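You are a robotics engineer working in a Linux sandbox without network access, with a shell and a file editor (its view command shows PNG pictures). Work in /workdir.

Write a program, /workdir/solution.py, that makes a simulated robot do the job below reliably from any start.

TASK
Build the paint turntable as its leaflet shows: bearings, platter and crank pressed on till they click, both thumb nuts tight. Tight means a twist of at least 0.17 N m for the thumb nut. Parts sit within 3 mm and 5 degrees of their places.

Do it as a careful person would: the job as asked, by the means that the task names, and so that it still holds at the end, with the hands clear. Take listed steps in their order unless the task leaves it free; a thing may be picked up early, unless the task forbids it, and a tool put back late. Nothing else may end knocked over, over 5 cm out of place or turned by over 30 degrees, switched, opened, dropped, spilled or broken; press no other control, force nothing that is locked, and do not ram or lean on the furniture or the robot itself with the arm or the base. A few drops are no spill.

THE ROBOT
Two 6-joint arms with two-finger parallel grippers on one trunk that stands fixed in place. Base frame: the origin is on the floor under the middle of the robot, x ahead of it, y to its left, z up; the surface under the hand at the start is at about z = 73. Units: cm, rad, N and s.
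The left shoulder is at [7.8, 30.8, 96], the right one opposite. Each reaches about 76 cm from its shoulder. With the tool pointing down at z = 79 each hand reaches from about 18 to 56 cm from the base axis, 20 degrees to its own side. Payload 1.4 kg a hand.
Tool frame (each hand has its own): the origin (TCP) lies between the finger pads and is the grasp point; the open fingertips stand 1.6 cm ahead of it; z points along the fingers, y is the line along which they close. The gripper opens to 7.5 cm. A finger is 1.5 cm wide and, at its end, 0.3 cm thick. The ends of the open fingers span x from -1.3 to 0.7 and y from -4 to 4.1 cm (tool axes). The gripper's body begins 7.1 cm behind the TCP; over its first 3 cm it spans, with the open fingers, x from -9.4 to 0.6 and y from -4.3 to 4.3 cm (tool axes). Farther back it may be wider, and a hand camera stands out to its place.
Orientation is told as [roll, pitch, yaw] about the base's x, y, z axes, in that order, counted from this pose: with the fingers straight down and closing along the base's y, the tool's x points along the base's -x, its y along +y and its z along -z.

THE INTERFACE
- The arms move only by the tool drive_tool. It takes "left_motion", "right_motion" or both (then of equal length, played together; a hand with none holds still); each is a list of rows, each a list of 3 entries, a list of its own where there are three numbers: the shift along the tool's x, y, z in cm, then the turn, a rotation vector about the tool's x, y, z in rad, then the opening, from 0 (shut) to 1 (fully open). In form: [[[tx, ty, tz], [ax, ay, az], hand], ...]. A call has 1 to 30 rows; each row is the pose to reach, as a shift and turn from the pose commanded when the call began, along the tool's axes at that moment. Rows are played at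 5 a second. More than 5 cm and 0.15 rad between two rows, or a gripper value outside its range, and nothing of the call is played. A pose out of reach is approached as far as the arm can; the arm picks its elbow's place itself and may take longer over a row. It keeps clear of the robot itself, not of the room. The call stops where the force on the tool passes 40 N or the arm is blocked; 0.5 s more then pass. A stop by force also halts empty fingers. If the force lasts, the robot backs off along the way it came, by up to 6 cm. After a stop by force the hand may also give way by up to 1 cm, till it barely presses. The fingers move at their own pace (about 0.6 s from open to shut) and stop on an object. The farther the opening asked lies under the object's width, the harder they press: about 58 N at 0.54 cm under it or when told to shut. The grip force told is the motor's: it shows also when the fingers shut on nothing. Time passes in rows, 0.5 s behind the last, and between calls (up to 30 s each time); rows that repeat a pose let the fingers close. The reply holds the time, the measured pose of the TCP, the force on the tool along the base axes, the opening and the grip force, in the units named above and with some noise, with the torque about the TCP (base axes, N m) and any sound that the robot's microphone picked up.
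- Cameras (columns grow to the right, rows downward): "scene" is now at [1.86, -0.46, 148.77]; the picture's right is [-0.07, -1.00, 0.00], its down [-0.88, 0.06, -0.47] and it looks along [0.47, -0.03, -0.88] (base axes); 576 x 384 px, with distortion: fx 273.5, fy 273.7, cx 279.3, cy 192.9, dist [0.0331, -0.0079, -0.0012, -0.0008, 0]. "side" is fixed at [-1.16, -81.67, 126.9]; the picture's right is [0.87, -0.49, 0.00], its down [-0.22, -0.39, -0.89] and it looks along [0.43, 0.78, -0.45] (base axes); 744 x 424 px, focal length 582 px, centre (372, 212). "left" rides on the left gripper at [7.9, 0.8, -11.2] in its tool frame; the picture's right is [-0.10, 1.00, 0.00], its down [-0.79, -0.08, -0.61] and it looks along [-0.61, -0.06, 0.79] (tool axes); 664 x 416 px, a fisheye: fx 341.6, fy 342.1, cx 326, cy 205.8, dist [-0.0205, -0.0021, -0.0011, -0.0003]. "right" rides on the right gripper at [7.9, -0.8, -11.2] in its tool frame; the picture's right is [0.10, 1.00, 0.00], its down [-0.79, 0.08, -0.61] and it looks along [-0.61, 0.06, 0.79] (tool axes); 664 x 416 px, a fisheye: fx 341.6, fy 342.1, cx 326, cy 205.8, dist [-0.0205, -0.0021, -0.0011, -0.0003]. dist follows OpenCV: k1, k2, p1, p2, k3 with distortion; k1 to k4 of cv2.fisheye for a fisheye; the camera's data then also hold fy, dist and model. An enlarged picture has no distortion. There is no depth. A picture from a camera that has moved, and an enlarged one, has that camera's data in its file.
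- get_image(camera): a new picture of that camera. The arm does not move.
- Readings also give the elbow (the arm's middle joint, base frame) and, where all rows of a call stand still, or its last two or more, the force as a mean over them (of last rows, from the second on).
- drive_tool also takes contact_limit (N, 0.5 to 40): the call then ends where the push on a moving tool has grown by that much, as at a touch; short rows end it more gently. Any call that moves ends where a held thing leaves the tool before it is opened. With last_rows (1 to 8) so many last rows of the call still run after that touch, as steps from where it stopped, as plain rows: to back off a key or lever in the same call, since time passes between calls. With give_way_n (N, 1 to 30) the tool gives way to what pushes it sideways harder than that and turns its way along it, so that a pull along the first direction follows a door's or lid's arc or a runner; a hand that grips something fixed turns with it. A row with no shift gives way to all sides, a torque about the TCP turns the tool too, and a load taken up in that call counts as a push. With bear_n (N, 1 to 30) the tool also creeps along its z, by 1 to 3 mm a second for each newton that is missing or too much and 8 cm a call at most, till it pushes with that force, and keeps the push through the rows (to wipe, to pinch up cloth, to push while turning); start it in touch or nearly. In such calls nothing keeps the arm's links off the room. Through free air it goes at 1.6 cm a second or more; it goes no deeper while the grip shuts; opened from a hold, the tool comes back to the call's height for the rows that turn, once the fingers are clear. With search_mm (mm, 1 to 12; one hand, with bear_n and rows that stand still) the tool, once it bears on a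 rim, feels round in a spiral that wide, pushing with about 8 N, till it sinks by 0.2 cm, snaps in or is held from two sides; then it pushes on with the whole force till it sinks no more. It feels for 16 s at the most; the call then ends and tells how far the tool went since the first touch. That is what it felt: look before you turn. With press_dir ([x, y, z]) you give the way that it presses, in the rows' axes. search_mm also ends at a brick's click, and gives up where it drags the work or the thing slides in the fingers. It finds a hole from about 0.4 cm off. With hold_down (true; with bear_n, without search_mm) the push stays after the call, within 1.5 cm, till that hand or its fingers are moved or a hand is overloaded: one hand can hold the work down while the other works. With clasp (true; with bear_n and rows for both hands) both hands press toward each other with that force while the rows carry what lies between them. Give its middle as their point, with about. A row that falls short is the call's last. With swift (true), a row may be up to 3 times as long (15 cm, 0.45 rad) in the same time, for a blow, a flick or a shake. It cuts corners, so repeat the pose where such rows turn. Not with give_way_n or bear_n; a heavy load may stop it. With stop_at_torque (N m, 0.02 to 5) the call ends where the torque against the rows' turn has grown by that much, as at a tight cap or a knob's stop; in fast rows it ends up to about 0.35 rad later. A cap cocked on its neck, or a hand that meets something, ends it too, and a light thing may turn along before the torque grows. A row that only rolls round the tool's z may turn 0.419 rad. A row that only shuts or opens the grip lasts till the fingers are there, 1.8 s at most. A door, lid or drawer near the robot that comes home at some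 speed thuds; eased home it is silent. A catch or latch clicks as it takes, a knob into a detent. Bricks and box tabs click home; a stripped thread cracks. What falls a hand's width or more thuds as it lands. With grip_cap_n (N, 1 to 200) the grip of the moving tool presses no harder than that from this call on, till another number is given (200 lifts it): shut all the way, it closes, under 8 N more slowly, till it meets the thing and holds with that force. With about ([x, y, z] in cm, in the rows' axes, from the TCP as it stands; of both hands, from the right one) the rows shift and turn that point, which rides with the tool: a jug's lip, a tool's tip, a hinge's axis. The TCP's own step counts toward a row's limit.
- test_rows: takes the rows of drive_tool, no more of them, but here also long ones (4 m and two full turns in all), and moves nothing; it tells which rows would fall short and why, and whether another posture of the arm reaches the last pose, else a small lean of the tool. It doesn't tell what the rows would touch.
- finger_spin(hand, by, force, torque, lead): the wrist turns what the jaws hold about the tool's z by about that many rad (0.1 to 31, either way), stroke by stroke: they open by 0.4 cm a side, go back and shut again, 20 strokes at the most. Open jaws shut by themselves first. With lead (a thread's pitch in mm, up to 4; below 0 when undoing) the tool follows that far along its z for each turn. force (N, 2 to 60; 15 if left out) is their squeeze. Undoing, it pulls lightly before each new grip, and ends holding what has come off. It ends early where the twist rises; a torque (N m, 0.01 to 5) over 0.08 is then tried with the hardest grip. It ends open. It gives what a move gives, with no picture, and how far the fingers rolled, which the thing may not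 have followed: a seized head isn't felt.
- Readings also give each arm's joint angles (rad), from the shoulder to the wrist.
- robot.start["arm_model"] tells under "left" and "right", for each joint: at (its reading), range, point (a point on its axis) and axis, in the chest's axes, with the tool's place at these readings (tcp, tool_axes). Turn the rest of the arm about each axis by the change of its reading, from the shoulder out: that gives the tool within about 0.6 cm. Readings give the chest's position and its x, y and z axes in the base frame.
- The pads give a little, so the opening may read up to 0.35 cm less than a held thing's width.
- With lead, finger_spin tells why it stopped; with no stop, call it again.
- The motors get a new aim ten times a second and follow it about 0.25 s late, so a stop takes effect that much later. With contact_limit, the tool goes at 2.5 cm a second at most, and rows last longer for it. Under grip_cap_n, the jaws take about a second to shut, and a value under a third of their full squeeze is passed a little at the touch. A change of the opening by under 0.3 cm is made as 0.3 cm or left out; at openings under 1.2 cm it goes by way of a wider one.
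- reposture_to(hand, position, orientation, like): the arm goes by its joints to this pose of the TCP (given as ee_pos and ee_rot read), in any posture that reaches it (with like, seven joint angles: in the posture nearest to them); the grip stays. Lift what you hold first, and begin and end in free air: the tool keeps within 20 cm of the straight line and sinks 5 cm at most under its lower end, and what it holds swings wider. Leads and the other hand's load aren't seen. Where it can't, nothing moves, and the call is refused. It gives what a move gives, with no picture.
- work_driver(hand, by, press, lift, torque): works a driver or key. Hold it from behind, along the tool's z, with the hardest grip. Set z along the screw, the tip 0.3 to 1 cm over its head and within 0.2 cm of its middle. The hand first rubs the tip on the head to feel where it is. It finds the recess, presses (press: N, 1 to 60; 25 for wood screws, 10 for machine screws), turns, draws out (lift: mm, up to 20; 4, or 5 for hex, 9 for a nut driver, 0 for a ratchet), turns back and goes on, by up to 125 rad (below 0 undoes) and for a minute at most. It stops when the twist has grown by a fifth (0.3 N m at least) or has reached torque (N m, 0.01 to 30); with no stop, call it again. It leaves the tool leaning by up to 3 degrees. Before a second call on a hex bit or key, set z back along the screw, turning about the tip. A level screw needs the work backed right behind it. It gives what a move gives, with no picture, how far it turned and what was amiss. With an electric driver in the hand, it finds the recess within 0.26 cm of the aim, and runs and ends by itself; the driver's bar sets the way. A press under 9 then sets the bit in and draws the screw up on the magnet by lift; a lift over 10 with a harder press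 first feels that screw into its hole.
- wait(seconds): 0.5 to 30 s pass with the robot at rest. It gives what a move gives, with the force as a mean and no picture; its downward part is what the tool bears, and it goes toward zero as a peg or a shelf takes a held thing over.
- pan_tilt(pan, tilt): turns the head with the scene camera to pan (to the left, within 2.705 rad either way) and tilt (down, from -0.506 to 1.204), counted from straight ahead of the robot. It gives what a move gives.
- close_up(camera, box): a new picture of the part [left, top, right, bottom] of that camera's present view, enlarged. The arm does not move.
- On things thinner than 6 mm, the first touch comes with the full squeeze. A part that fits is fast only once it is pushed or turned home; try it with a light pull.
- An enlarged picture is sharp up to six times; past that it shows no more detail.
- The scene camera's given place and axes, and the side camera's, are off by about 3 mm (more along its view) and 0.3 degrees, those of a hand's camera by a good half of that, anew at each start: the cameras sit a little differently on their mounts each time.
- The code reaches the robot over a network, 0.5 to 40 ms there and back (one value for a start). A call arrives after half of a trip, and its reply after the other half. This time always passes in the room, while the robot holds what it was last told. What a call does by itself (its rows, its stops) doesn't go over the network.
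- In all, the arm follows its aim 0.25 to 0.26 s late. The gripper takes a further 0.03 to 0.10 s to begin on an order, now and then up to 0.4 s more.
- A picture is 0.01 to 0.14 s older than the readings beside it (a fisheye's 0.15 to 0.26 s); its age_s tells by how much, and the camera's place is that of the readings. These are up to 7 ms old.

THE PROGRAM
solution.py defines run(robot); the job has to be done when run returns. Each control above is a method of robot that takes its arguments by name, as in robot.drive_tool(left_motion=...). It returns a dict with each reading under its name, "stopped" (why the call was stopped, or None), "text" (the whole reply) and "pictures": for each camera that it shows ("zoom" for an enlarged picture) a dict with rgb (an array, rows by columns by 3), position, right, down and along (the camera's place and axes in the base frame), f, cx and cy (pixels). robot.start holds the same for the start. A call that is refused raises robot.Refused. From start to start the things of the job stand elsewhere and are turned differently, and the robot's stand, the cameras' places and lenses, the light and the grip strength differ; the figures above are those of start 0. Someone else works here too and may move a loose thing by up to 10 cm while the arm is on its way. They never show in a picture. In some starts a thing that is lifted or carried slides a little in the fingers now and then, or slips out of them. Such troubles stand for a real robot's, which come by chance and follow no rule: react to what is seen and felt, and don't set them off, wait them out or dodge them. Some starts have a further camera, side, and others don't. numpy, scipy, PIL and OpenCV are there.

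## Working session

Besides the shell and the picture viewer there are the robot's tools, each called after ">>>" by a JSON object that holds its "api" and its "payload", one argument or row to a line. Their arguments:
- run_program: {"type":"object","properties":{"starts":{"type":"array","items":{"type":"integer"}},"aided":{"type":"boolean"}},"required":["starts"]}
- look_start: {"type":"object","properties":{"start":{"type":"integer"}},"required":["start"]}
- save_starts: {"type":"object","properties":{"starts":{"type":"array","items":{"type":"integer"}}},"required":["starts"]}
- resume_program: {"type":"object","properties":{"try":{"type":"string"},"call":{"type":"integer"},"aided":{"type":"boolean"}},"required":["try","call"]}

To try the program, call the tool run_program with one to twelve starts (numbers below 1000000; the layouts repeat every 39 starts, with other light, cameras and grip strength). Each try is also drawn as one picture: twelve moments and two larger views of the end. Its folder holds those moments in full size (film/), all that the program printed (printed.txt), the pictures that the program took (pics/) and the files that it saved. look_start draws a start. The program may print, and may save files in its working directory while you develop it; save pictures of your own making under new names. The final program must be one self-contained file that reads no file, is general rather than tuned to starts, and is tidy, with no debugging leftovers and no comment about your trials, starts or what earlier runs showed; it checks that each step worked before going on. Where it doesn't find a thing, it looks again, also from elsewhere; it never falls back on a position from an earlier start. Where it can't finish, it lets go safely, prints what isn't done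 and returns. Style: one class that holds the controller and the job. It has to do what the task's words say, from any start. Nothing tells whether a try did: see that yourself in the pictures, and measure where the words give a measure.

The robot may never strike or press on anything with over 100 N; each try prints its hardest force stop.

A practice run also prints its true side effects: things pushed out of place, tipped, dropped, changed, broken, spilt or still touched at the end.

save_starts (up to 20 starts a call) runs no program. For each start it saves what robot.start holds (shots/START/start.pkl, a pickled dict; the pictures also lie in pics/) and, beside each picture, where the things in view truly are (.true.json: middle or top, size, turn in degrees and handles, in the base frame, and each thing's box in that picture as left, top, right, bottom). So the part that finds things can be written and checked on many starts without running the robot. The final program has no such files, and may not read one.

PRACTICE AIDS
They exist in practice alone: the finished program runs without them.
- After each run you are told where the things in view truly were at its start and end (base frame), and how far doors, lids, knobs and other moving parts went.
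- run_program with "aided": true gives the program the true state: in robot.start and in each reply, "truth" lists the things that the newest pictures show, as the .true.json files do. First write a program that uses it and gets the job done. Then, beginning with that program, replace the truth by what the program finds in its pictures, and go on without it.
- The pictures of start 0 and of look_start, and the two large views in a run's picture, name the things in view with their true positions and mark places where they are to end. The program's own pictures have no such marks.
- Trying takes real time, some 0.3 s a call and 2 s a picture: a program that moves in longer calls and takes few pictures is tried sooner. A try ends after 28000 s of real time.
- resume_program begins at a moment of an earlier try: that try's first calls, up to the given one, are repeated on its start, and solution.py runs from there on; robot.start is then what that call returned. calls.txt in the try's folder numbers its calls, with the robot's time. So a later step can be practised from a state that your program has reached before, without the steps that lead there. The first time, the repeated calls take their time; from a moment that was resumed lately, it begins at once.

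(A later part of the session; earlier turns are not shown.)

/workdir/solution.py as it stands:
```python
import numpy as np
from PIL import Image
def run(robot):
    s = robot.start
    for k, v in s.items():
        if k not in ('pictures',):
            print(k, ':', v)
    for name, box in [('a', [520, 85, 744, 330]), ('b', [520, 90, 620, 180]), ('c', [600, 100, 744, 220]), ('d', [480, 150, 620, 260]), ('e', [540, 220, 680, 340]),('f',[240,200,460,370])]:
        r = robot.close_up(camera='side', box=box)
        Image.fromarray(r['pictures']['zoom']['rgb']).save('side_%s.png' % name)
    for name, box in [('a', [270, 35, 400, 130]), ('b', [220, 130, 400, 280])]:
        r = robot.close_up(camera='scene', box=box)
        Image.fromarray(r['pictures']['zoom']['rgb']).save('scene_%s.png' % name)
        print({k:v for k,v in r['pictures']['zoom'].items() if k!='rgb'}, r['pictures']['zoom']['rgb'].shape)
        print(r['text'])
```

```bash
cd /workdir && cat > summ2.py <<'EOF'
import json,glob,sys,os,pickle
import numpy as np
def things_of(s):
    things={}
    for f in sorted(glob.glob(f'shots/{s}/pics/*.true.json')):
        j=json.load(open(f))
        for t in j['things']:
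            things[(t['name'],tuple(t.get('centre',t.get('top'))))]=t
    return [t for k,t in sorted(things.items())]
if __name__=='__main__':
  for s in range(40):
    d=pickle.load(open(f'shots/{s}/start.pkl','rb'))
    T=things_of(s)
    def g(n): return [t for t in T if t['name']==n]
    o=f"{s:2d} side={'side' in d['pictures']:d} "
    for n,a in [('turntable base','B'),('clear cover','C'),('blue gear','b'),('yellow gear','y'),('green gear','g'),('red crank','k'),('white platter','p')]:
        for t in g(n):
            c=t['centre']
            o+=f"{a}({c[0]:.0f},{c[1]:.0f},{c[2]:.1f}"+(f",y{t['yaw']:.0f}" if a in 'BC' else '')+(f",t{t['tilt']}" if t['tilt'] else '')+") "
    odd=[(t['name'],t['centre'],t['tilt']) for t in T if t['name'] in('ball bearing','thumb nut','spacer sleeve') and (t['tilt'] or t['foot_top_z'][0]!=73.0)]
    print(o,len(g('ball bearing')),len(g('thumb nut')),len(g('spacer sleeve')),odd)
  al=np.array([t['centre'] for s in range(40) for t in things_of(s) if t['name'] in ('ball bearing','thumb nut','spacer sleeve','blue gear','yellow gear','green gear','red crank','white platter')])
  print(al.min(0),al.max(0))
  print(set(t['name'] for s in range(40) for t in things_of(s)))
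EOF
python3 summ2.py
```

```text
 0 side=1 B(36,-17,75.8,y-84) C(27,-14,74.6,y-90) b(52,-14,76.0) y(56,-7,74.6,t29) g(34,1,75.6,t18) k(41,0,73.9,t90) p(45,8,74.0)  3 2 2 []
 1 side=1 B(58,-7,75.8,y-98) C(42,-9,74.6,y-90) b(67,-9,76.0) y(63,12,74.7) g(48,-23,75.3) k(48,-12,73.9,t90) p(48,11,74.0)  3 2 2 []
 2 side=1 B(50,-0,75.8,y-115) C(37,-4,74.6,y-90) b(62,-4,76.0) y(62,4,75.3) g(42,17,75.3) k(38,-20,73.9,t90) p(68,15,74.0)  3 2 2 []
 3 side=1 B(46,-13,75.8,y-88) C(37,-14,74.6,y-90) b(58,-7,75.5,t8) y(29,-22,74.7) g(57,2,75.3) k(57,-29,73.9,t90) p(42,6,74.0)  3 2 2 []
 4 side=1 B(51,-9,75.8,y-87) C(37,-9,74.6,y-88) b(58,-7,75.3,t22) y(40,6,74.7) g(45,12,76.1) k(37,-27,73.9,t90) p(58,12,74.0)  3 2 2 []
 5 side=1 B(47,-20,75.8,y101) C(37,-14,74.6,y-90) b(62,-14,76.0) y(47,3,74.7) g(65,-38,75.3) k(55,-36,73.9,t90) p(66,-6,74.1,t4)  3 2 2 []
 6 side=1 B(36,-18,75.8,y-97) C(27,-14,74.6,y-90) b(47,-4,75.3,t22) y(52,-36,74.7) g(44,-32,75.3) k(55,-29,73.9,t90) p(32,8,74.0)  3 2 2 []
 7 side=1 B(38,-12,75.8,y-91) C(27,-14,74.6,y-90) b(47,-21,75.3,t22) y(36,10,74.7) g(30,-29,75.3) k(53,-31,73.9,t90) p(49,7,74.0)  3 2 2 []
 8 side=1 B(44,-19,75.8,y-91) C(32,-19,74.6,y-90) b(47,-43,75.3) y(53,-9,74.7) g(62,-17,75.3) k(40,-35,73.9,t90) p(50,-0,74.0)  3 2 2 []
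 9 side=1 B(41,-15,75.8,y-81) C(32,-14,74.6,y-90) b(47,-34,75.3) y(60,-36,74.7) g(40,2,75.3) k(30,-38,73.9,t90) p(61,-0,74.0)  3 2 2 []
10 side=1 B(47,-27,75.8,y104) C(37,-19,74.6,y-90) b(66,-29,75.4,t10) y(58,-31,74.7) g(33,-35,75.3) k(66,-44,73.9,t90) p(53,4,74.0)  3 2 2 []
11 side=1 B(38,-19,75.8,y-90) C(27,-19,74.6,y-90) b(52,-19,76.0) y(45,-5,74.7) g(43,-40,75.3) k(54,-41,73.9,t90) p(29,-3,74.0)  3 2 2 []
12 side=1 B(37,-10,75.8,y-84) C(27,-8,74.6,y-89) b(52,-9,76.0) y(47,-28,74.7) g(38,-28,75.3) k(46,2,73.9,t90) p(47,11,74.0)  3 2 2 []
13 side=1 B(34,-5,75.8,y-87) C(27,-9,74.6,y-90) b(39,18,75.3) y(44,0,74.7) g(35,11,75.3) k(47,-9,73.9,t90) p(54,16,74.0)  3 2 2 []
14 side=1 B(45,-21,75.8,y-104) C(32,-14,74.6,y-90) b(62,-24,75.3,t22) y(61,-5,74.6,t29) g(45,4,75.3) k(44,-39,73.9,t90) p(53,9,74.0)  3 2 2 []
15 side=1 B(36,-5,75.8,y-84) C(27,-4,74.6,y-90) b(47,2,75.3,t22) y(44,13,74.7) g(28,-24,75.3) k(51,-28,73.9,t90) p(54,14,74.0)  3 2 2 []
16 side=1 B(48,0,75.8,y-90) C(37,1,74.6,y-90) b(35,24,75.4) y(48,22,74.7) g(66,-5,75.3) k(42,-16,73.9,t90) p(61,22,74.0)  3 2 2 []
17 side=1 B(40,-18,75.8,y86) C(27,-14,74.6,y-90) b(52,-14,76.0) y(55,4,74.7) g(57,-38,75.3) k(47,-33,73.9,t90) p(39,4,74.0)  3 2 2 []
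18 side=1 B(41,-14,75.8,y91) C(32,-14,74.6,y-90) b(61,-37,75.3) y(60,1,74.7) g(47,-31,75.3) k(52,-29,73.9,t90) p(40,3,74.0)  3 2 2 []
19 side=1 B(39,-10,75.8,y-94) C(27,-9,74.6,y-90) b(42,-29,75.3) y(48,-19,74.7) g(55,-23,75.3) k(56,-31,73.9,t90) p(50,10,74.0)  3 2 2 []
20 side=1 B(38,-19,75.8,y-90) C(27,-19,74.6,y-90) b(50,-40,75.3) y(59,1,74.7) g(32,-28,75.3) k(28,-42,73.9,t90) p(45,-0,74.0)  3 2 2 []
21 side=1 B(47,-6,75.8,y-107) C(32,-9,74.6,y-90) b(62,-36,75.3) y(52,-32,74.7) g(34,5,74.3,t113) k(37,-32,73.9,t90) p(58,15,74.0)  3 2 2 []
22 side=1 B(42,-11,75.8,y88) C(27,1,74.6,y-88) b(52,1,76.0) y(56,-25,74.7) g(40,18,75.3) k(54,-10,73.9,t90) p(51,19,74.0)  3 2 2 []
23 side=1 B(42,-3,75.8,y-98) C(33,-4,74.6,y-91) b(57,-4,76.0) y(61,5,74.6,t29) g(51,10,75.3) k(61,-25,73.9,t90) p(59,17,74.0)  3 2 2 []
24 side=1 B(48,-14,75.8,y-90) C(37,-14,74.6,y-90) b(62,-14,76.0) y(58,-23,74.7) g(65,-30,75.3) k(47,-32,73.9,t90) p(51,5,74.0)  3 2 2 []
25 side=1 B(40,-10,75.8,y-79) C(32,-9,74.6,y-90) b(57,-9,76.0) y(53,0,74.7) g(31,-31,75.3) k(43,-33,73.9,t90) p(48,15,74.0)  3 2 2 []
26 side=1 B(37,-0,75.8,y89) C(27,-4,74.6,y-90) b(41,-20,75.3) y(50,17,74.7) g(38,-27,75.3) k(54,-23,73.9,t90) p(27,12,74.0)  3 2 2 []
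27 side=1 B(39,-8,75.8,y-89) C(27,-9,74.6,y-90) b(55,-24,75.3) y(48,3,74.7) g(46,-15,75.3) k(49,-33,73.9,t90) p(54,12,74.0)  3 2 2 []
28 side=1 B(38,-9,75.8,y-90) C(27,-9,74.6,y-90) b(50,9,75.3) y(41,12,74.7) g(39,-34,75.3) k(57,-7,73.9,t90) p(24,8,74.0)  3 2 2 []
29 side=1 B(35,-16,75.8,y-89) C(27,-19,74.6,y-90) b(52,-19,76.0) y(58,2,74.7) g(42,-32,75.3) k(48,-45,73.9,t90) p(48,-1,74.0)  3 2 2 []
30 side=1 B(43,-8,75.8,y-95) C(32,-4,74.6,y-90) b(45,14,75.3) y(53,-8,74.6,t29) g(51,-26,75.3) k(61,-19,73.9,t90) p(56,13,74.0)  3 2 2 []
31 side=1 B(48,-4,75.8,y-90) C(37,-4,74.6,y-90) b(64,-29,75.3) y(58,-21,74.7) g(43,-22,75.3) k(43,-2,73.9,t90) p(60,17,74.0)  3 2 2 []
32 side=1 B(43,-18,75.8,y-92) C(32,-14,74.6,y-90) b(51,-10,75.3) y(58,-1,74.7) g(52,-35,75.3) k(35,-34,73.9,t90) p(48,8,74.0)  3 2 2 []
33 side=1 B(40,-23,75.8,y-96) C(27,-19,74.6,y-90) b(52,-19,76.0) y(48,-12,74.6,t29) g(46,-3,75.3) k(28,-34,73.9,t90) p(55,-1,74.0)  3 2 2 []
34 side=1 B(49,-3,75.8,y93) C(37,-4,74.6,y-90) b(62,4,76.0) y(45,14,74.7) g(66,-19,75.3) k(46,-21,73.9,t90) p(56,16,74.0)  3 2 2 []
35 side=1 B(49,-18,75.8,y115) C(37,-14,74.6,y-90) b(62,-14,76.0) y(47,5,74.7) g(63,-35,75.3) k(56,-35,73.9,t90) p(34,9,74.0)  3 2 2 []
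36 side=1 B(46,-4,75.8,y-93) C(37,-4,74.6,y-90) b(61,-20,75.3) y(55,-9,74.7) g(30,6,75.3) k(35,-24,73.9,t90) p(53,16,74.0)  3 2 2 []
37 side=1 B(47,1,75.8,y-92) C(37,1,74.6,y-90) b(67,1,75.3,t22) y(56,16,74.7) g(48,19,75.3) k(67,-10,73.9,t90) p(64,23,74.0)  3 2 2 []
38 side=1 B(35,-16,75.8,y-93) C(27,-9,74.6,y-90) b(52,-9,76.0) y(56,-2,74.6,t29) g(45,-18,75.3) k(49,-24,73.9,t90) p(42,2,74.0)  3 2 2 []
39 side=1 B(36,-17,75.8,y-84) C(27,-14,74.6,y-90) b(52,-14,76.0) y(56,-7,74.6,t29) g(34,1,75.6,t18) k(41,0,73.9,t90) p(45,8,74.0)  3 2 2 []
[ 20.5 -44.6  73.4] [70.4 28.8 76.1]
{'green gear', 'thumb nut', 'stop cap', 'blue gear', 'ball bearing', 'blue pipe', 'yellow gear', 'red crank', 'orange valve', 'blue valve', 'turntable base', 'white pipe', 'clear cover', 'white platter', 'spacer sleeve'}
```

```bash
cd /workdir && cat > sheet.py <<'EOF'
import sys,pickle,numpy as np,cv2
from PIL import Image
cam=sys.argv[1]; ss=sys.argv[3:]
ims=[]
for s in ss:
    d=pickle.load(open(f'shots/{s}/start.pkl','rb'))
    im=d['pictures'][cam]['rgb'].copy()
    if cam=='scene':
        im=cv2.resize(im[60:290,170:450],None,fx=2,fy=2,interpolation=cv2.INTER_CUBIC)
    cv2.putText(im,s,(5,25),0,0.9,(255,0,255),2)
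    ims.append(im)
n=3 if cam=='scene' else 2
while len(ims)%n: ims.append(ims[0]*0)
Image.fromarray(np.vstack([np.hstack(ims[i:i+n]) for i in range(0,len(ims),n)])).save(sys.argv[2])
EOF
python3 sheet.py scene pics/s1.png 1 2 3 4 5 6 7 8 9; python3 sheet.py side pics/s2.png 1 2 3 4 5 21
```

```text
(no output)
```

View /workdir/pics/s1.png

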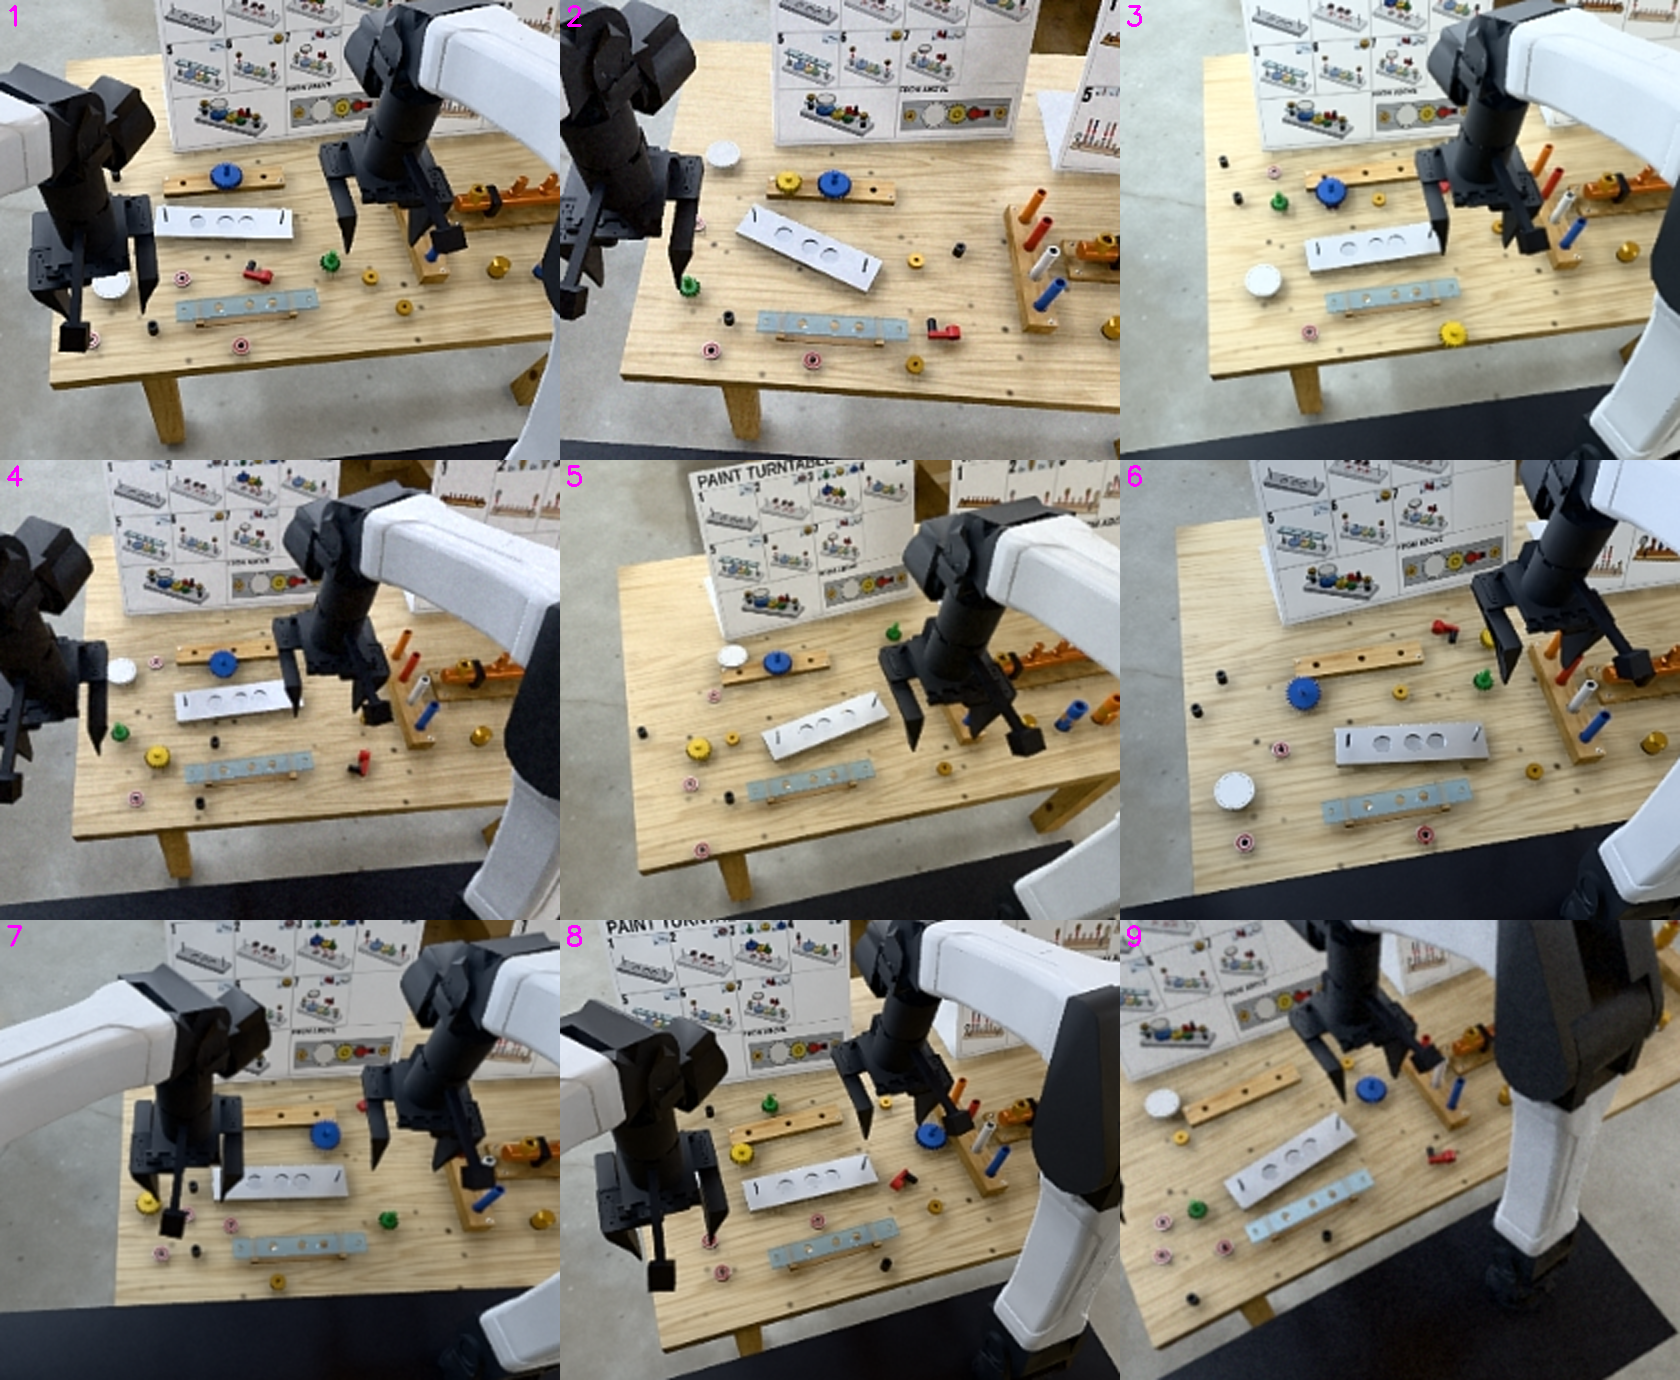

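View /workdir/pics/s2.png

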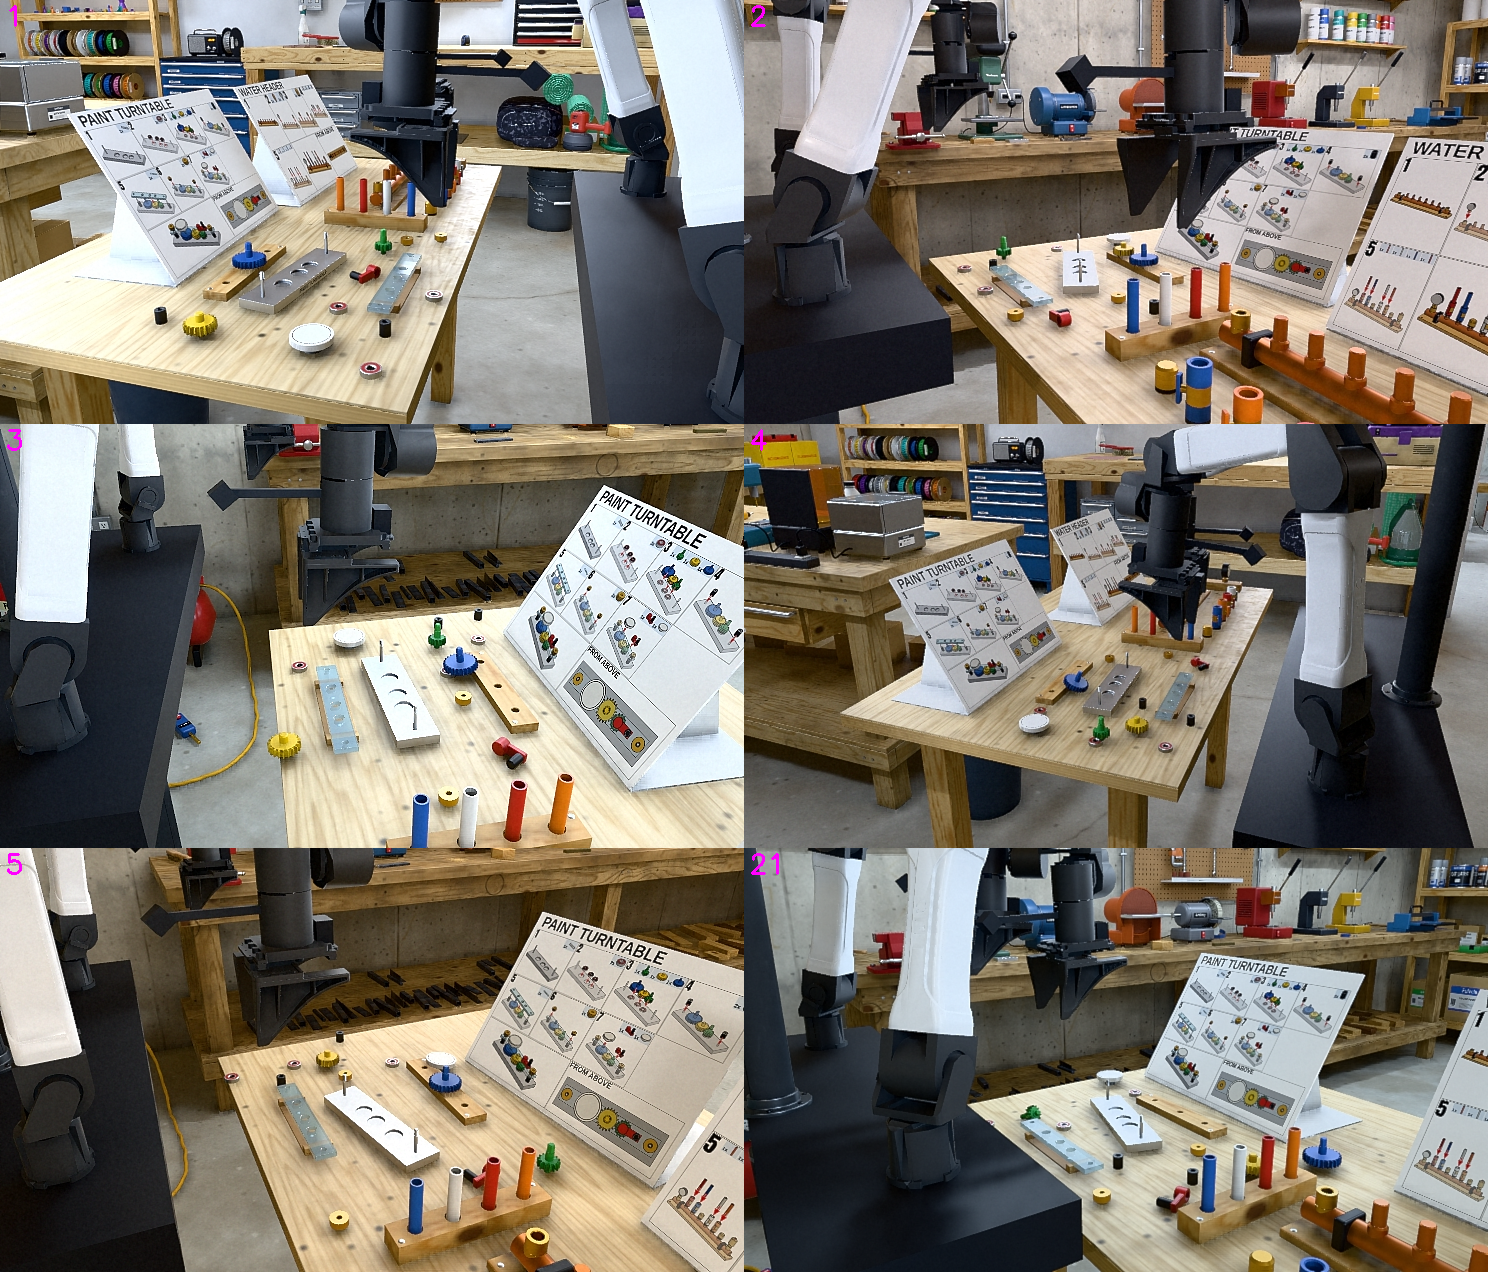

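```bash
cd /workdir && mkdir -p dev && cat > dev/lib0.py <<'EOF'
import numpy as np, pickle, time
from PIL import Image
from scipy.spatial.transform import Rotation as Rot
R0=np.diag([-1.,1,-1])
def ori(rpy): return Rot.from_euler('xyz',rpy).as_matrix()@R0
def tool(yaw,tilt=0.): return Rot.from_euler('z',yaw).as_matrix()@Rot.from_euler('y',-tilt).as_matrix()@R0
class X:
    def __init__(s,robot):
        s.r=robot; s.last=robot.start; s.log=[]
        s.cmd={h:s.pose(h) for h in('left','right')}
        s.open={h:s.last[h+'_grip_width']/7.5 for h in('left','right')}
    def pose(s,h): return np.array(s.last[h+'_ee_pos']),ori(s.last[h+'_ee_rot'])
    def go(s,h,p,R=None,op=None,step=2.5,astep=.12,hold=0,**kw):
        p0,Rc=s.cmd[h]
        if R is None: R=Rc
        if op is None: op=s.open[h]
        d=Rc.T@(np.array(p)-p0); w=Rot.from_matrix(Rc.T@R).as_rotvec()
        n=int(max(1,np.ceil(np.linalg.norm(d)/step),np.ceil(np.linalg.norm(w)/astep)))
        rows=[[(d*k/n).tolist(),(w*k/n).tolist(),op] for k in range(1,n+1)]
        rows+= [rows[-1]]*hold
        t=time.time()
        s.last=s.r.drive_tool(**{h+'_motion':rows},**kw)
        s.cmd[h]=(np.array(p,float),R); s.open[h]=op
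        pm,Rm=s.pose(h)
        print('go',h,np.round(p,2),'err',np.round(pm-p,2),np.round(np.degrees(Rot.from_matrix(Rm@R.T).as_rotvec()),2),'F',s.last[h+'_wrist_force'],s.last['stopped'],'t',s.last['clock'],list(s.last['pictures']),'%.1f'%(time.time()-t))
        return s.last
    def shot(s,name,cam,box=None):
        t=time.time()
        r=s.r.get_image(camera=cam) if box is None else s.r.close_up(camera=cam,box=[int(b) for b in box])
        pic=r['pictures'][cam if box is None else 'zoom']
        s.log.append(dict(name=name,cam=cam,pic=pic,read={k:v for k,v in s.last.items() if k!='pictures'},reply={k:v for k,v in r.items() if k!='pictures'}))
        Image.fromarray(pic['rgb']).save(name+'.png')
        print('shot',name,'%.1f'%(time.time()-t))
        return pic
    def save(s): pickle.dump(s.log,open('log.pkl','wb'))
EOF
cat > dev/e1.py <<'EOF'
def run(robot):
    x=X(robot)
    print([m for m in dir(robot) if not m.startswith('_')])
    h='right'
    r=x.go(h,[31,-24,95],tool(0))
    print(r['text']); print(r.keys())
    x.go(h,[36,-17,84],tool(0.1))
    x.go(h,[36,-17,84],tool(0.1),hold=3)
    x.shot('base',h)
    x.shot('base_z2',h,[166,0,498,208])
    x.shot('base_z4',h,[250,80,416,184])
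    for k in range(6):
        x.go(h,[36+.1*(k+1),-17,84])
    for k in range(8):
        x.go(h,[36.6-.1*(k+1),-17,84])
    for k in range(6):
        x.go(h,[35.8,-17+.1*(k+1),84])
    for k in range(8):
        x.go(h,[35.8,-16.4-.1*(k+1),84])
    for k in range(6):
        x.go(h,[35.8,-17.2,84+.1*(k+1)])
    for k in range(8):
        x.go(h,[35.8,-17.2,84.6-.1*(k+1)])
    x.go(h,[44,-16,80],tool(0.1))
    x.shot('brg',h)
    x.go(h,[44,-16,80],op=0.3,hold=3)
    x.shot('brg2',h)
    x.shot('brg2z',h,[250,120,416,224])
    x.go(h,[44,-16,80],op=0.,hold=3)
    x.shot('brg3z',h,[250,120,416,224])
    x.save()
EOF
cat dev/lib0.py dev/e1.py > solution.py
```

```text
(no output)
```

>>> {"api": "run_program", "payload": {
  "starts": [0]
}}

```text
start 0: the program ran to its end; ended at 42 s after 55 calls; force stops 0; side effects: none; picture: runs/004_start0/film.png
truly, at the start (base frame, cm): turntable base middle [36.1, -17.4, 75.8], turned -84.0 degrees; blue gear middle [52.0, -14.0, 76.0], turned -90.0 degrees; yellow gear middle [56.5, -7.1, 74.6], turned -90.0 degrees; green gear middle [34.0, 0.7, 75.6], turned -62.0 degrees; spacer sleeve middle [48.1, 0.5, 74.0], turned 150.0 degrees; spacer sleeve middle [22.4, -0.8, 74.0], turned -1.0 degrees; clear cover middle [27.0, -14.3, 74.6], turned -90.0 degrees; ball bearing middle [43.8, -16.2, 73.4], turned 126.0 degrees; ball bearing middle [55.0, 1.2, 73.4], turned -111.0 degrees; ball bearing middle [34.6, 0.5, 73.4], turned -21.0 degrees; thumb nut middle [44.1, -36.2, 73.7], turned -132.0 degrees; thumb nut middle [54.0, -27.1, 73.7], turned 63.0 degrees; white platter middle [44.6, 8.0, 74.0], turned -165.0 degrees; red crank middle [40.9, 0.3, 73.9], turned 71.0 degrees; blue pipe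 middle [31.5, -43.5, 78.1], turned 90.0 degrees; white pipe middle [36.5, -43.5, 78.1], turned 90.0 degrees
truly, at the end (base frame, cm): turntable base middle [36.1, -17.4, 75.8], turned -84.0 degrees; blue gear middle [52.0, -14.0, 76.0], turned -90.0 degrees; yellow gear middle [56.5, -7.1, 74.6], turned -90.0 degrees; green gear middle [34.0, 0.7, 75.6], turned -62.0 degrees; spacer sleeve middle [48.1, 0.5, 74.0], turned 150.0 degrees; spacer sleeve middle [22.4, -0.8, 74.0], turned -1.0 degrees; clear cover middle [27.0, -14.3, 74.6], turned -90.0 degrees; ball bearing middle [44.4, -7.2, 73.4], turned 127.0 degrees; ball bearing middle [55.0, 1.2, 73.4], turned -111.0 degrees; ball bearing middle [34.6, 0.5, 73.4], turned -21.0 degrees; thumb nut middle [44.1, -36.2, 73.7], turned -132.0 degrees; thumb nut middle [54.0, -27.1, 73.7], turned 63.0 degrees; white platter middle [44.6, 8.0, 74.0], turned -165.0 degrees; red crank middle [40.9, 0.3, 73.9], turned 71.0 degrees; red pipe middle [41.5, -43.5, 78.1], turned 90.0 degrees; orange pipe middle [46.5, -43.5, 78.1], turned 90.0 degrees
] [ 0.39  0.15 -0.11] F [1.6, 0.1, 1.0] None t 22.2 [] 0.6
go right [ 35.8 -16.8  84. ] err [0.04 0.11 0.11] [ 0.39  0.15 -0.11] F [2.1, 0.4, 1.3] None t 22.9 [] 0.4
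go right [ 35.8 -16.9  84. ] err [0.05 0.18 0.1 ] [ 0.39  0.15 -0.23] F [2.5, 1.4, 0.6] None t 23.6 [] 0.4
go right [ 35.8 -17.   84. ] err [0.05 0.21 0.1 ] [ 0.39  0.15 -0.23] F [3.0, 2.4, 0.5] None t 24.4 [] 0.4
go right [ 35.8 -17.1  84. ] err [0.05 0.29 0.1 ] [ 0.39  0.15 -0.34] F [2.3, 1.6, 0.8] None t 25.1 [] 0.4
go right [ 35.8 -17.2  84. ] err [0.06 0.38 0.1 ] [ 0.39  0.15 -0.34] F [2.8, 1.9, -0.3] None t 25.9 [] 0.4
go right [ 35.8 -17.2  84.1] err [0.04 0.36 0.01] [ 0.38  0.27 -0.23] F [3.1, 2.2, 1.2] None t 26.6 [] 0.4
go right [ 35.8 -17.2  84.2] err [ 0.05  0.36 -0.09] [ 0.38  0.27 -0.23] F [2.7, 2.1, -1.3] None t 27.3 [] 0.6
go right [ 35.8 -17.2  84.3] err [ 0.04  0.35 -0.19] [ 0.38  0.27 -0.23] F [2.8, 2.2, -1.4] None t 28.1 [] 0.4
go right [ 35.8 -17.2  84.4] err [ 0.03  0.35 -0.29] [ 0.38  0.27 -0.23] F [3.3, 2.3, 0.6] None t 28.8 [] 0.4
go right [ 35.8 -17.2  84.5] err [ 0.02  0.33 -0.38] [ 0.38  0.27 -0.23] F [2.1, 2.0, -0.2] None t 29.6 [] 0.4
go right [ 35.8 -17.2  84.6] err [ 0.    0.33 -0.47] [ 0.37  0.32 -0.23] F [2.4, 1.5, -2.0] None t 30.3 [] 0.4
go right [ 35.8 -17.2  84.5] err [ 0.    0.33 -0.37] [ 0.37  0.32 -0.23] F [3.0, 2.0, -0.6] None t 31.0 [] 0.5
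go right [ 35.8 -17.2  84.4] err [ 0.01  0.33 -0.27] [ 0.38  0.21 -0.23] F [2.3, 2.4, -0.6] None t 31.8 [] 0.5
go right [ 35.8 -17.2  84.3] err [ 0.02  0.33 -0.18] [ 0.38  0.21 -0.23] F [2.5, 1.9, -0.9] None t 32.5 [] 0.7
go right [ 35.8 -17.2  84.2] err [ 0.03  0.33 -0.09] [ 0.38  0.21 -0.34] F [3.4, 2.6, -0.1] None t 33.2 [] 0.4
go right [ 35.8 -17.2  84.1] err [0.04 0.33 0.  ] [ 0.38  0.21 -0.34] F [3.5, 2.3, 0.5] None t 34.0 [] 0.5
go right [ 35.8 -17.2  84. ] err [0.04 0.33 0.09] [ 0.38  0.21 -0.34] F [3.4, 2.2, 1.1] None t 34.7 [] 0.4
go right [ 35.8 -17.2  83.9] err [0.1  0.35 0.17] [ 0.4   0.04 -0.29] F [3.1, 1.8, 1.1] None t 35.5 [] 0.4
go right [ 35.8 -17.2  83.8] err [0.07 0.36 0.18] [ 0.51  0.05 -0.29] F [2.6, 2.0, 1.5] None t 36.2 [] 0.4
go right [ 44 -16  80] err [0.02 0.39 0.43] [ 0.82 -1.3  -0.39] F [-6.4, -1.6, 0.4] None t 37.5 [] 1.0
shot brg 1.5
go right [ 44 -16  80] err [-0.22  0.28  0.52] [ 0.68 -0.51 -0.23] F [-7.5, -1.3, 0.6] None t 39.5 [] 1.2
shot brg2 1.1
shot brg2z 1.3
go right [ 44 -16  80] err [-0.2   0.27  0.52] [ 0.68 -0.51 -0.34] F [-8.6, -2.1, 1.0] None t 41.7 [] 1.0
shot brg3z 1.1
```

```bash
cd /workdir; cat runs/002*/printed.txt
```

```text
cat: 'runs/002*/printed.txt': No such file or directory
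```

```bash
cd /workdir && cat runs/004*/printed.txt | cut -c1-170; cat > mont.py <<'EOF'
import sys,numpy as np,cv2
from PIL import Image
# usage: mont.py out ncols scale files...
out,n,sc=sys.argv[1],int(sys.argv[2]),float(sys.argv[3])
ims=[]
for f in sys.argv[4:]:
    im=np.array(Image.open(f).convert('RGB'))
    if sc!=1: im=cv2.resize(im,None,fx=sc,fy=sc,interpolation=cv2.INTER_AREA if sc<1 else cv2.INTER_CUBIC)
    cv2.putText(im,f.split('/')[-1][:-4],(3,14),0,0.5,(255,0,255),1)
    ims.append(im)
H=max(i.shape[0] for i in ims);W=max(i.shape[1] for i in ims)
ims=[np.pad(i,((0,H-i.shape[0]),(0,W-i.shape[1]),(0,0))) for i in ims]
while len(ims)%n: ims.append(ims[0]*0)
Image.fromarray(np.vstack([np.hstack(ims[i:i+n]) for i in range(0,len(ims),n)])).save(out)
EOF
R=runs/004_start0; python3 mont.py pics/m.png 2 1 $R/base.png $R/base_z2.png $R/base_z4.png $R/brg2.png $R/brg2z.png $R/brg3z.png
```

```text
['Refused', 'start']
go right [ 31 -24  95] err [-0.46 -0.33  0.63] [0.29 0.69 0.23] F [1.1, -1.7, 1.9] None t 1.0 [] 0.6
clock: 1.0
left_ee_pos: [28.89, 42.19, 97.94]
left_ee_rot: [0.005, 0.011, 0.009]
left_wrist_force: [-1.7, 0.6, 0.7]
left_wrist_torque: [0.0, 0.0, -0.01]
left_grip_width: 7.5
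left_grip_force: 0.0
left_joint angles: [-0.415, 0.108, 0.0, 1.716, 1.325, 1.581, -0.407]
left_elbow: [10.4, 31.99, 122.2]
right_ee_pos: [30.54, -24.33, 95.63]
right_ee_rot: [0.005, 0.012, 0.004]
right_wrist_force: [1.1, -1.7, 1.9]
right_wrist_torque: [0.05, 0.07, 0.04]
right_grip_width: 7.5
right_grip_force: 0.1
right_joint angles: [0.19, 0.101, 0.0, 1.817, 1.234, 1.562, 0.187]
right_elbow: [10.6, -29.1, 122.3]
right joints allow a turn about the tool's z of: [1.92, -2.443]
chest position: [-0.01, 0.0, 96.01]
chest axes: [[1.0, 0.0, 0.0], [0.0, 1.0, 0.0], [0.0, 0.0, 1.0]]
head pan, tilt: [-0.072, 1.075]
dict_keys(['stopped', 'text', 'clock', 'left_ee_pos', 'left_ee_rot', 'left_wrist_force', 'left_wrist_torque', 'left_grip_width', 'left_grip_force', 'left_joint angles', '
go right [ 36 -17  84] err [-0.79 -0.64  0.35] [0.11 1.22 0.05] F [-5.0, -2.4, -0.6] None t 2.7 [] 1.1
go right [ 36 -17  84] err [-0.44 -0.46  0.34] [ 0.36  0.44 -0.  ] F [-3.8, -3.3, 0.5] None t 4.0 [] 0.7
shot base 1.5
shot base_z2 1.4
shot base_z4 1.4
go right [ 36.1 -17.   84. ] err [-0.51 -0.44  0.33] [0.36 0.44 0.06] F [-5.6, -3.3, 0.4] None t 5.8 [] 0.6
go right [ 36.2 -17.   84. ] err [-0.48 -0.41  0.31] [0.37 0.33 0.06] F [-6.0, -3.2, -0.1] None t 6.5 [] 0.6
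go right [ 36.3 -17.   84. ] err [-0.47 -0.38  0.31] [0.38 0.27 0.06] F [-4.9, -2.9, -1.1] None t 7.2 [] 0.4
go right [ 36.4 -17.   84. ] err [-0.31 -0.26  0.28] [0.51 0.05 0.06] F [-5.9, -3.8, -0.1] None t 8.0 [] 0.4
go right [ 36.5 -17.   84. ] err [-0.34 -0.23  0.26] [0.51 0.05 0.06] F [-5.6, -2.5, 0.3] None t 8.7 [] 0.4
go right [ 36.6 -17.   84. ] err [-0.42 -0.23  0.23] [0.51 0.05 0.06] F [-6.6, -3.5, -0.1] None t 9.4 [] 0.5
go right [ 36.5 -17.   84. ] err [-0.31 -0.23  0.23] [0.51 0.05 0.06] F [-6.5, -3.3, -0.8] None t 10.2 [] 0.4
go right [ 36.4 -17.   84. ] err [-0.2  -0.21  0.24] [0.51 0.05 0.06] F [-3.9, -2.0, 0.2] None t 10.9 [] 0.4
go right [ 36.3 -17.   84. ] err [-0.1  -0.2   0.25] [0.51 0.05 0.06] F [-2.4, -1.2, 1.1] None t 11.7 [] 0.7
go right [ 36.2 -17.   84. ] err [ 0.01 -0.19  0.25] [ 0.52 -0.06  0.06] F [-1.3, -0.3, 0.4] None t 12.4 [] 0.4
go right [ 36.1 -17.   84. ] err [ 0.12 -0.19  0.24] [ 0.52 -0.06  0.06] F [0.7, -0.3, 1.7] None t 13.1 [] 0.4
go right [ 36. -17.  84.] err [ 0.25 -0.16  0.23] [ 0.54 -0.18  0.06] F [1.1, -0.9, 0.8] None t 13.9 [] 0.4
go right [ 35.9 -17.   84. ] err [ 0.33 -0.14  0.23] [ 0.54 -0.18  0.  ] F [3.0, -1.3, 1.9] None t 14.6 [] 0.4
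go right [ 35.8 -17.   84. ] err [ 0.28 -0.14  0.17] [ 0.51  0.05 -0.06] F [3.2, 0.2, 1.5] None t 15.3 [] 0.4
go right [ 35.8 -16.9  84. ] err [ 0.23 -0.23  0.13] [ 0.5   0.17 -0.06] F [3.3, -0.4, 1.2] None t 16.1 [] 0.4
go right [ 35.8 -16.8  84. ] err [ 0.17 -0.19  0.13] [ 0.5   0.17 -0.06] F [3.2, 0.8, 0.7] None t 16.8 [] 0.6
go right [ 35.8 -16.7  84. ] err [ 0.14 -0.21  0.13] [ 0.5   0.17 -0.06] F [2.1, -0.5, 0.0] None t 17.6 [] 0.4
go right [ 35.8 -16.6  84. ] err [ 0.08 -0.18  0.11] [ 0.5   0.17 -0.06] F [3.3, -0.4, 0.3] None t 18.3 [] 0.4
go right [ 35.8 -16.5  84. ] err [ 0.02 -0.2   0.11] [ 0.5   0.17 -0.06] F [2.7, -0.2, 0.4] None t 19.2 [] 0.5
go right [ 35.8 -16.4  84. ] err [-0.01 -0.18  0.11] [ 0.5   0.17 -0.06] F [1.1, -1.9, 0.7] None t 20.0 [] 0.4
go right [ 35.8 -16.5  84. ] err [-0.01 -0.08  0.11] [ 0.39  0.15 -0.06] F [-0.1, -0.7, 0.1] None t 20.7 [] 0.4
go right [ 35.8 -16.6  84. ] err [-0.01  0.01  0.11] [ 0.39  0.15 -0.06] F [1.9, 0.5, 0.3] None t 21.4 [] 0.4
go right [ 35.8 -16.7  84. ] err [0.   0.08 0.11] [ 0.39  0.15 -0.11] F [1.6, 0.1, 1.0] None t 22.2 [] 0.6
go right [ 35.8 -16.8  84. ] err [0.04 0.11 0.11] [ 0.39  0.15 -0.11] F [2.1, 0.4, 1.3] None t 22.9 [] 0.4
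go right [ 35.8 -16.9  84. ] err [0.05 0.18 0.1 ] [ 0.39  0.15 -0.23] F [2.5, 1.4, 0.6] None t 23.6 [] 0.4
go right [ 35.8 -17.   84. ] err [0.05 0.21 0.1 ] [ 0.39  0.15 -0.23] F [3.0, 2.4, 0.5] None t 24.4 [] 0.4
go right [ 35.8 -17.1  84. ] err [0.05 0.29 0.1 ] [ 0.39  0.15 -0.34] F [2.3, 1.6, 0.8] None t 25.1 [] 0.4
go right [ 35.8 -17.2  84. ] err [0.06 0.38 0.1 ] [ 0.39  0.15 -0.34] F [2.8, 1.9, -0.3] None t 25.9 [] 0.4
go right [ 35.8 -17.2  84.1] err [0.04 0.36 0.01] [ 0.38  0.27 -0.23] F [3.1, 2.2, 1.2] None t 26.6 [] 0.4
go right [ 35.8 -17.2  84.2] err [ 0.05  0.36 -0.09] [ 0.38  0.27 -0.23] F [2.7, 2.1, -1.3] None t 27.3 [] 0.6
go right [ 35.8 -17.2  84.3] err [ 0.04  0.35 -0.19] [ 0.38  0.27 -0.23] F [2.8, 2.2, -1.4] None t 28.1 [] 0.4
go right [ 35.8 -17.2  84.4] err [ 0.03  0.35 -0.29] [ 0.38  0.27 -0.23] F [3.3, 2.3, 0.6] None t 28.8 [] 0.4
go right [ 35.8 -17.2  84.5] err [ 0.02  0.33 -0.38] [ 0.38  0.27 -0.23] F [2.1, 2.0, -0.2] None t 29.6 [] 0.4
go right [ 35.8 -17.2  84.6] err [ 0.    0.33 -0.47] [ 0.37  0.32 -0.23] F [2.4, 1.5, -2.0] None t 30.3 [] 0.4
go right [ 35.8 -17.2  84.5] err [ 0.    0.33 -0.37] [ 0.37  0.32 -0.23] F [3.0, 2.0, -0.6] None t 31.0 [] 0.5
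go right [ 35.8 -17.2  84.4] err [ 0.01  0.33 -0.27] [ 0.38  0.21 -0.23] F [2.3, 2.4, -0.6] None t 31.8 [] 0.5
go right [ 35.8 -17.2  84.3] err [ 0.02  0.33 -0.18] [ 0.38  0.21 -0.23] F [2.5, 1.9, -0.9] None t 32.5 [] 0.7
go right [ 35.8 -17.2  84.2] err [ 0.03  0.33 -0.09] [ 0.38  0.21 -0.34] F [3.4, 2.6, -0.1] None t 33.2 [] 0.4
go right [ 35.8 -17.2  84.1] err [0.04 0.33 0.  ] [ 0.38  0.21 -0.34] F [3.5, 2.3, 0.5] None t 34.0 [] 0.5
go right [ 35.8 -17.2  84. ] err [0.04 0.33 0.09] [ 0.38  0.21 -0.34] F [3.4, 2.2, 1.1] None t 34.7 [] 0.4
go right [ 35.8 -17.2  83.9] err [0.1  0.35 0.17] [ 0.4   0.04 -0.29] F [3.1, 1.8, 1.1] None t 35.5 [] 0.4
go right [ 35.8 -17.2  83.8] err [0.07 0.36 0.18] [ 0.51  0.05 -0.29] F [2.6, 2.0, 1.5] None t 36.2 [] 0.4
go right [ 44 -16  80] err [0.02 0.39 0.43] [ 0.82 -1.3  -0.39] F [-6.4, -1.6, 0.4] None t 37.5 [] 1.0
shot brg 1.5
go right [ 44 -16  80] err [-0.22  0.28  0.52] [ 0.68 -0.51 -0.23] F [-7.5, -1.3, 0.6] None t 39.5 [] 1.2
shot brg2 1.1
shot brg2z 1.3
go right [ 44 -16  80] err [-0.2   0.27  0.52] [ 0.68 -0.51 -0.34] F [-8.6, -2.1, 1.0] None t 41.7 [] 1.0
shot brg3z 1.1
```

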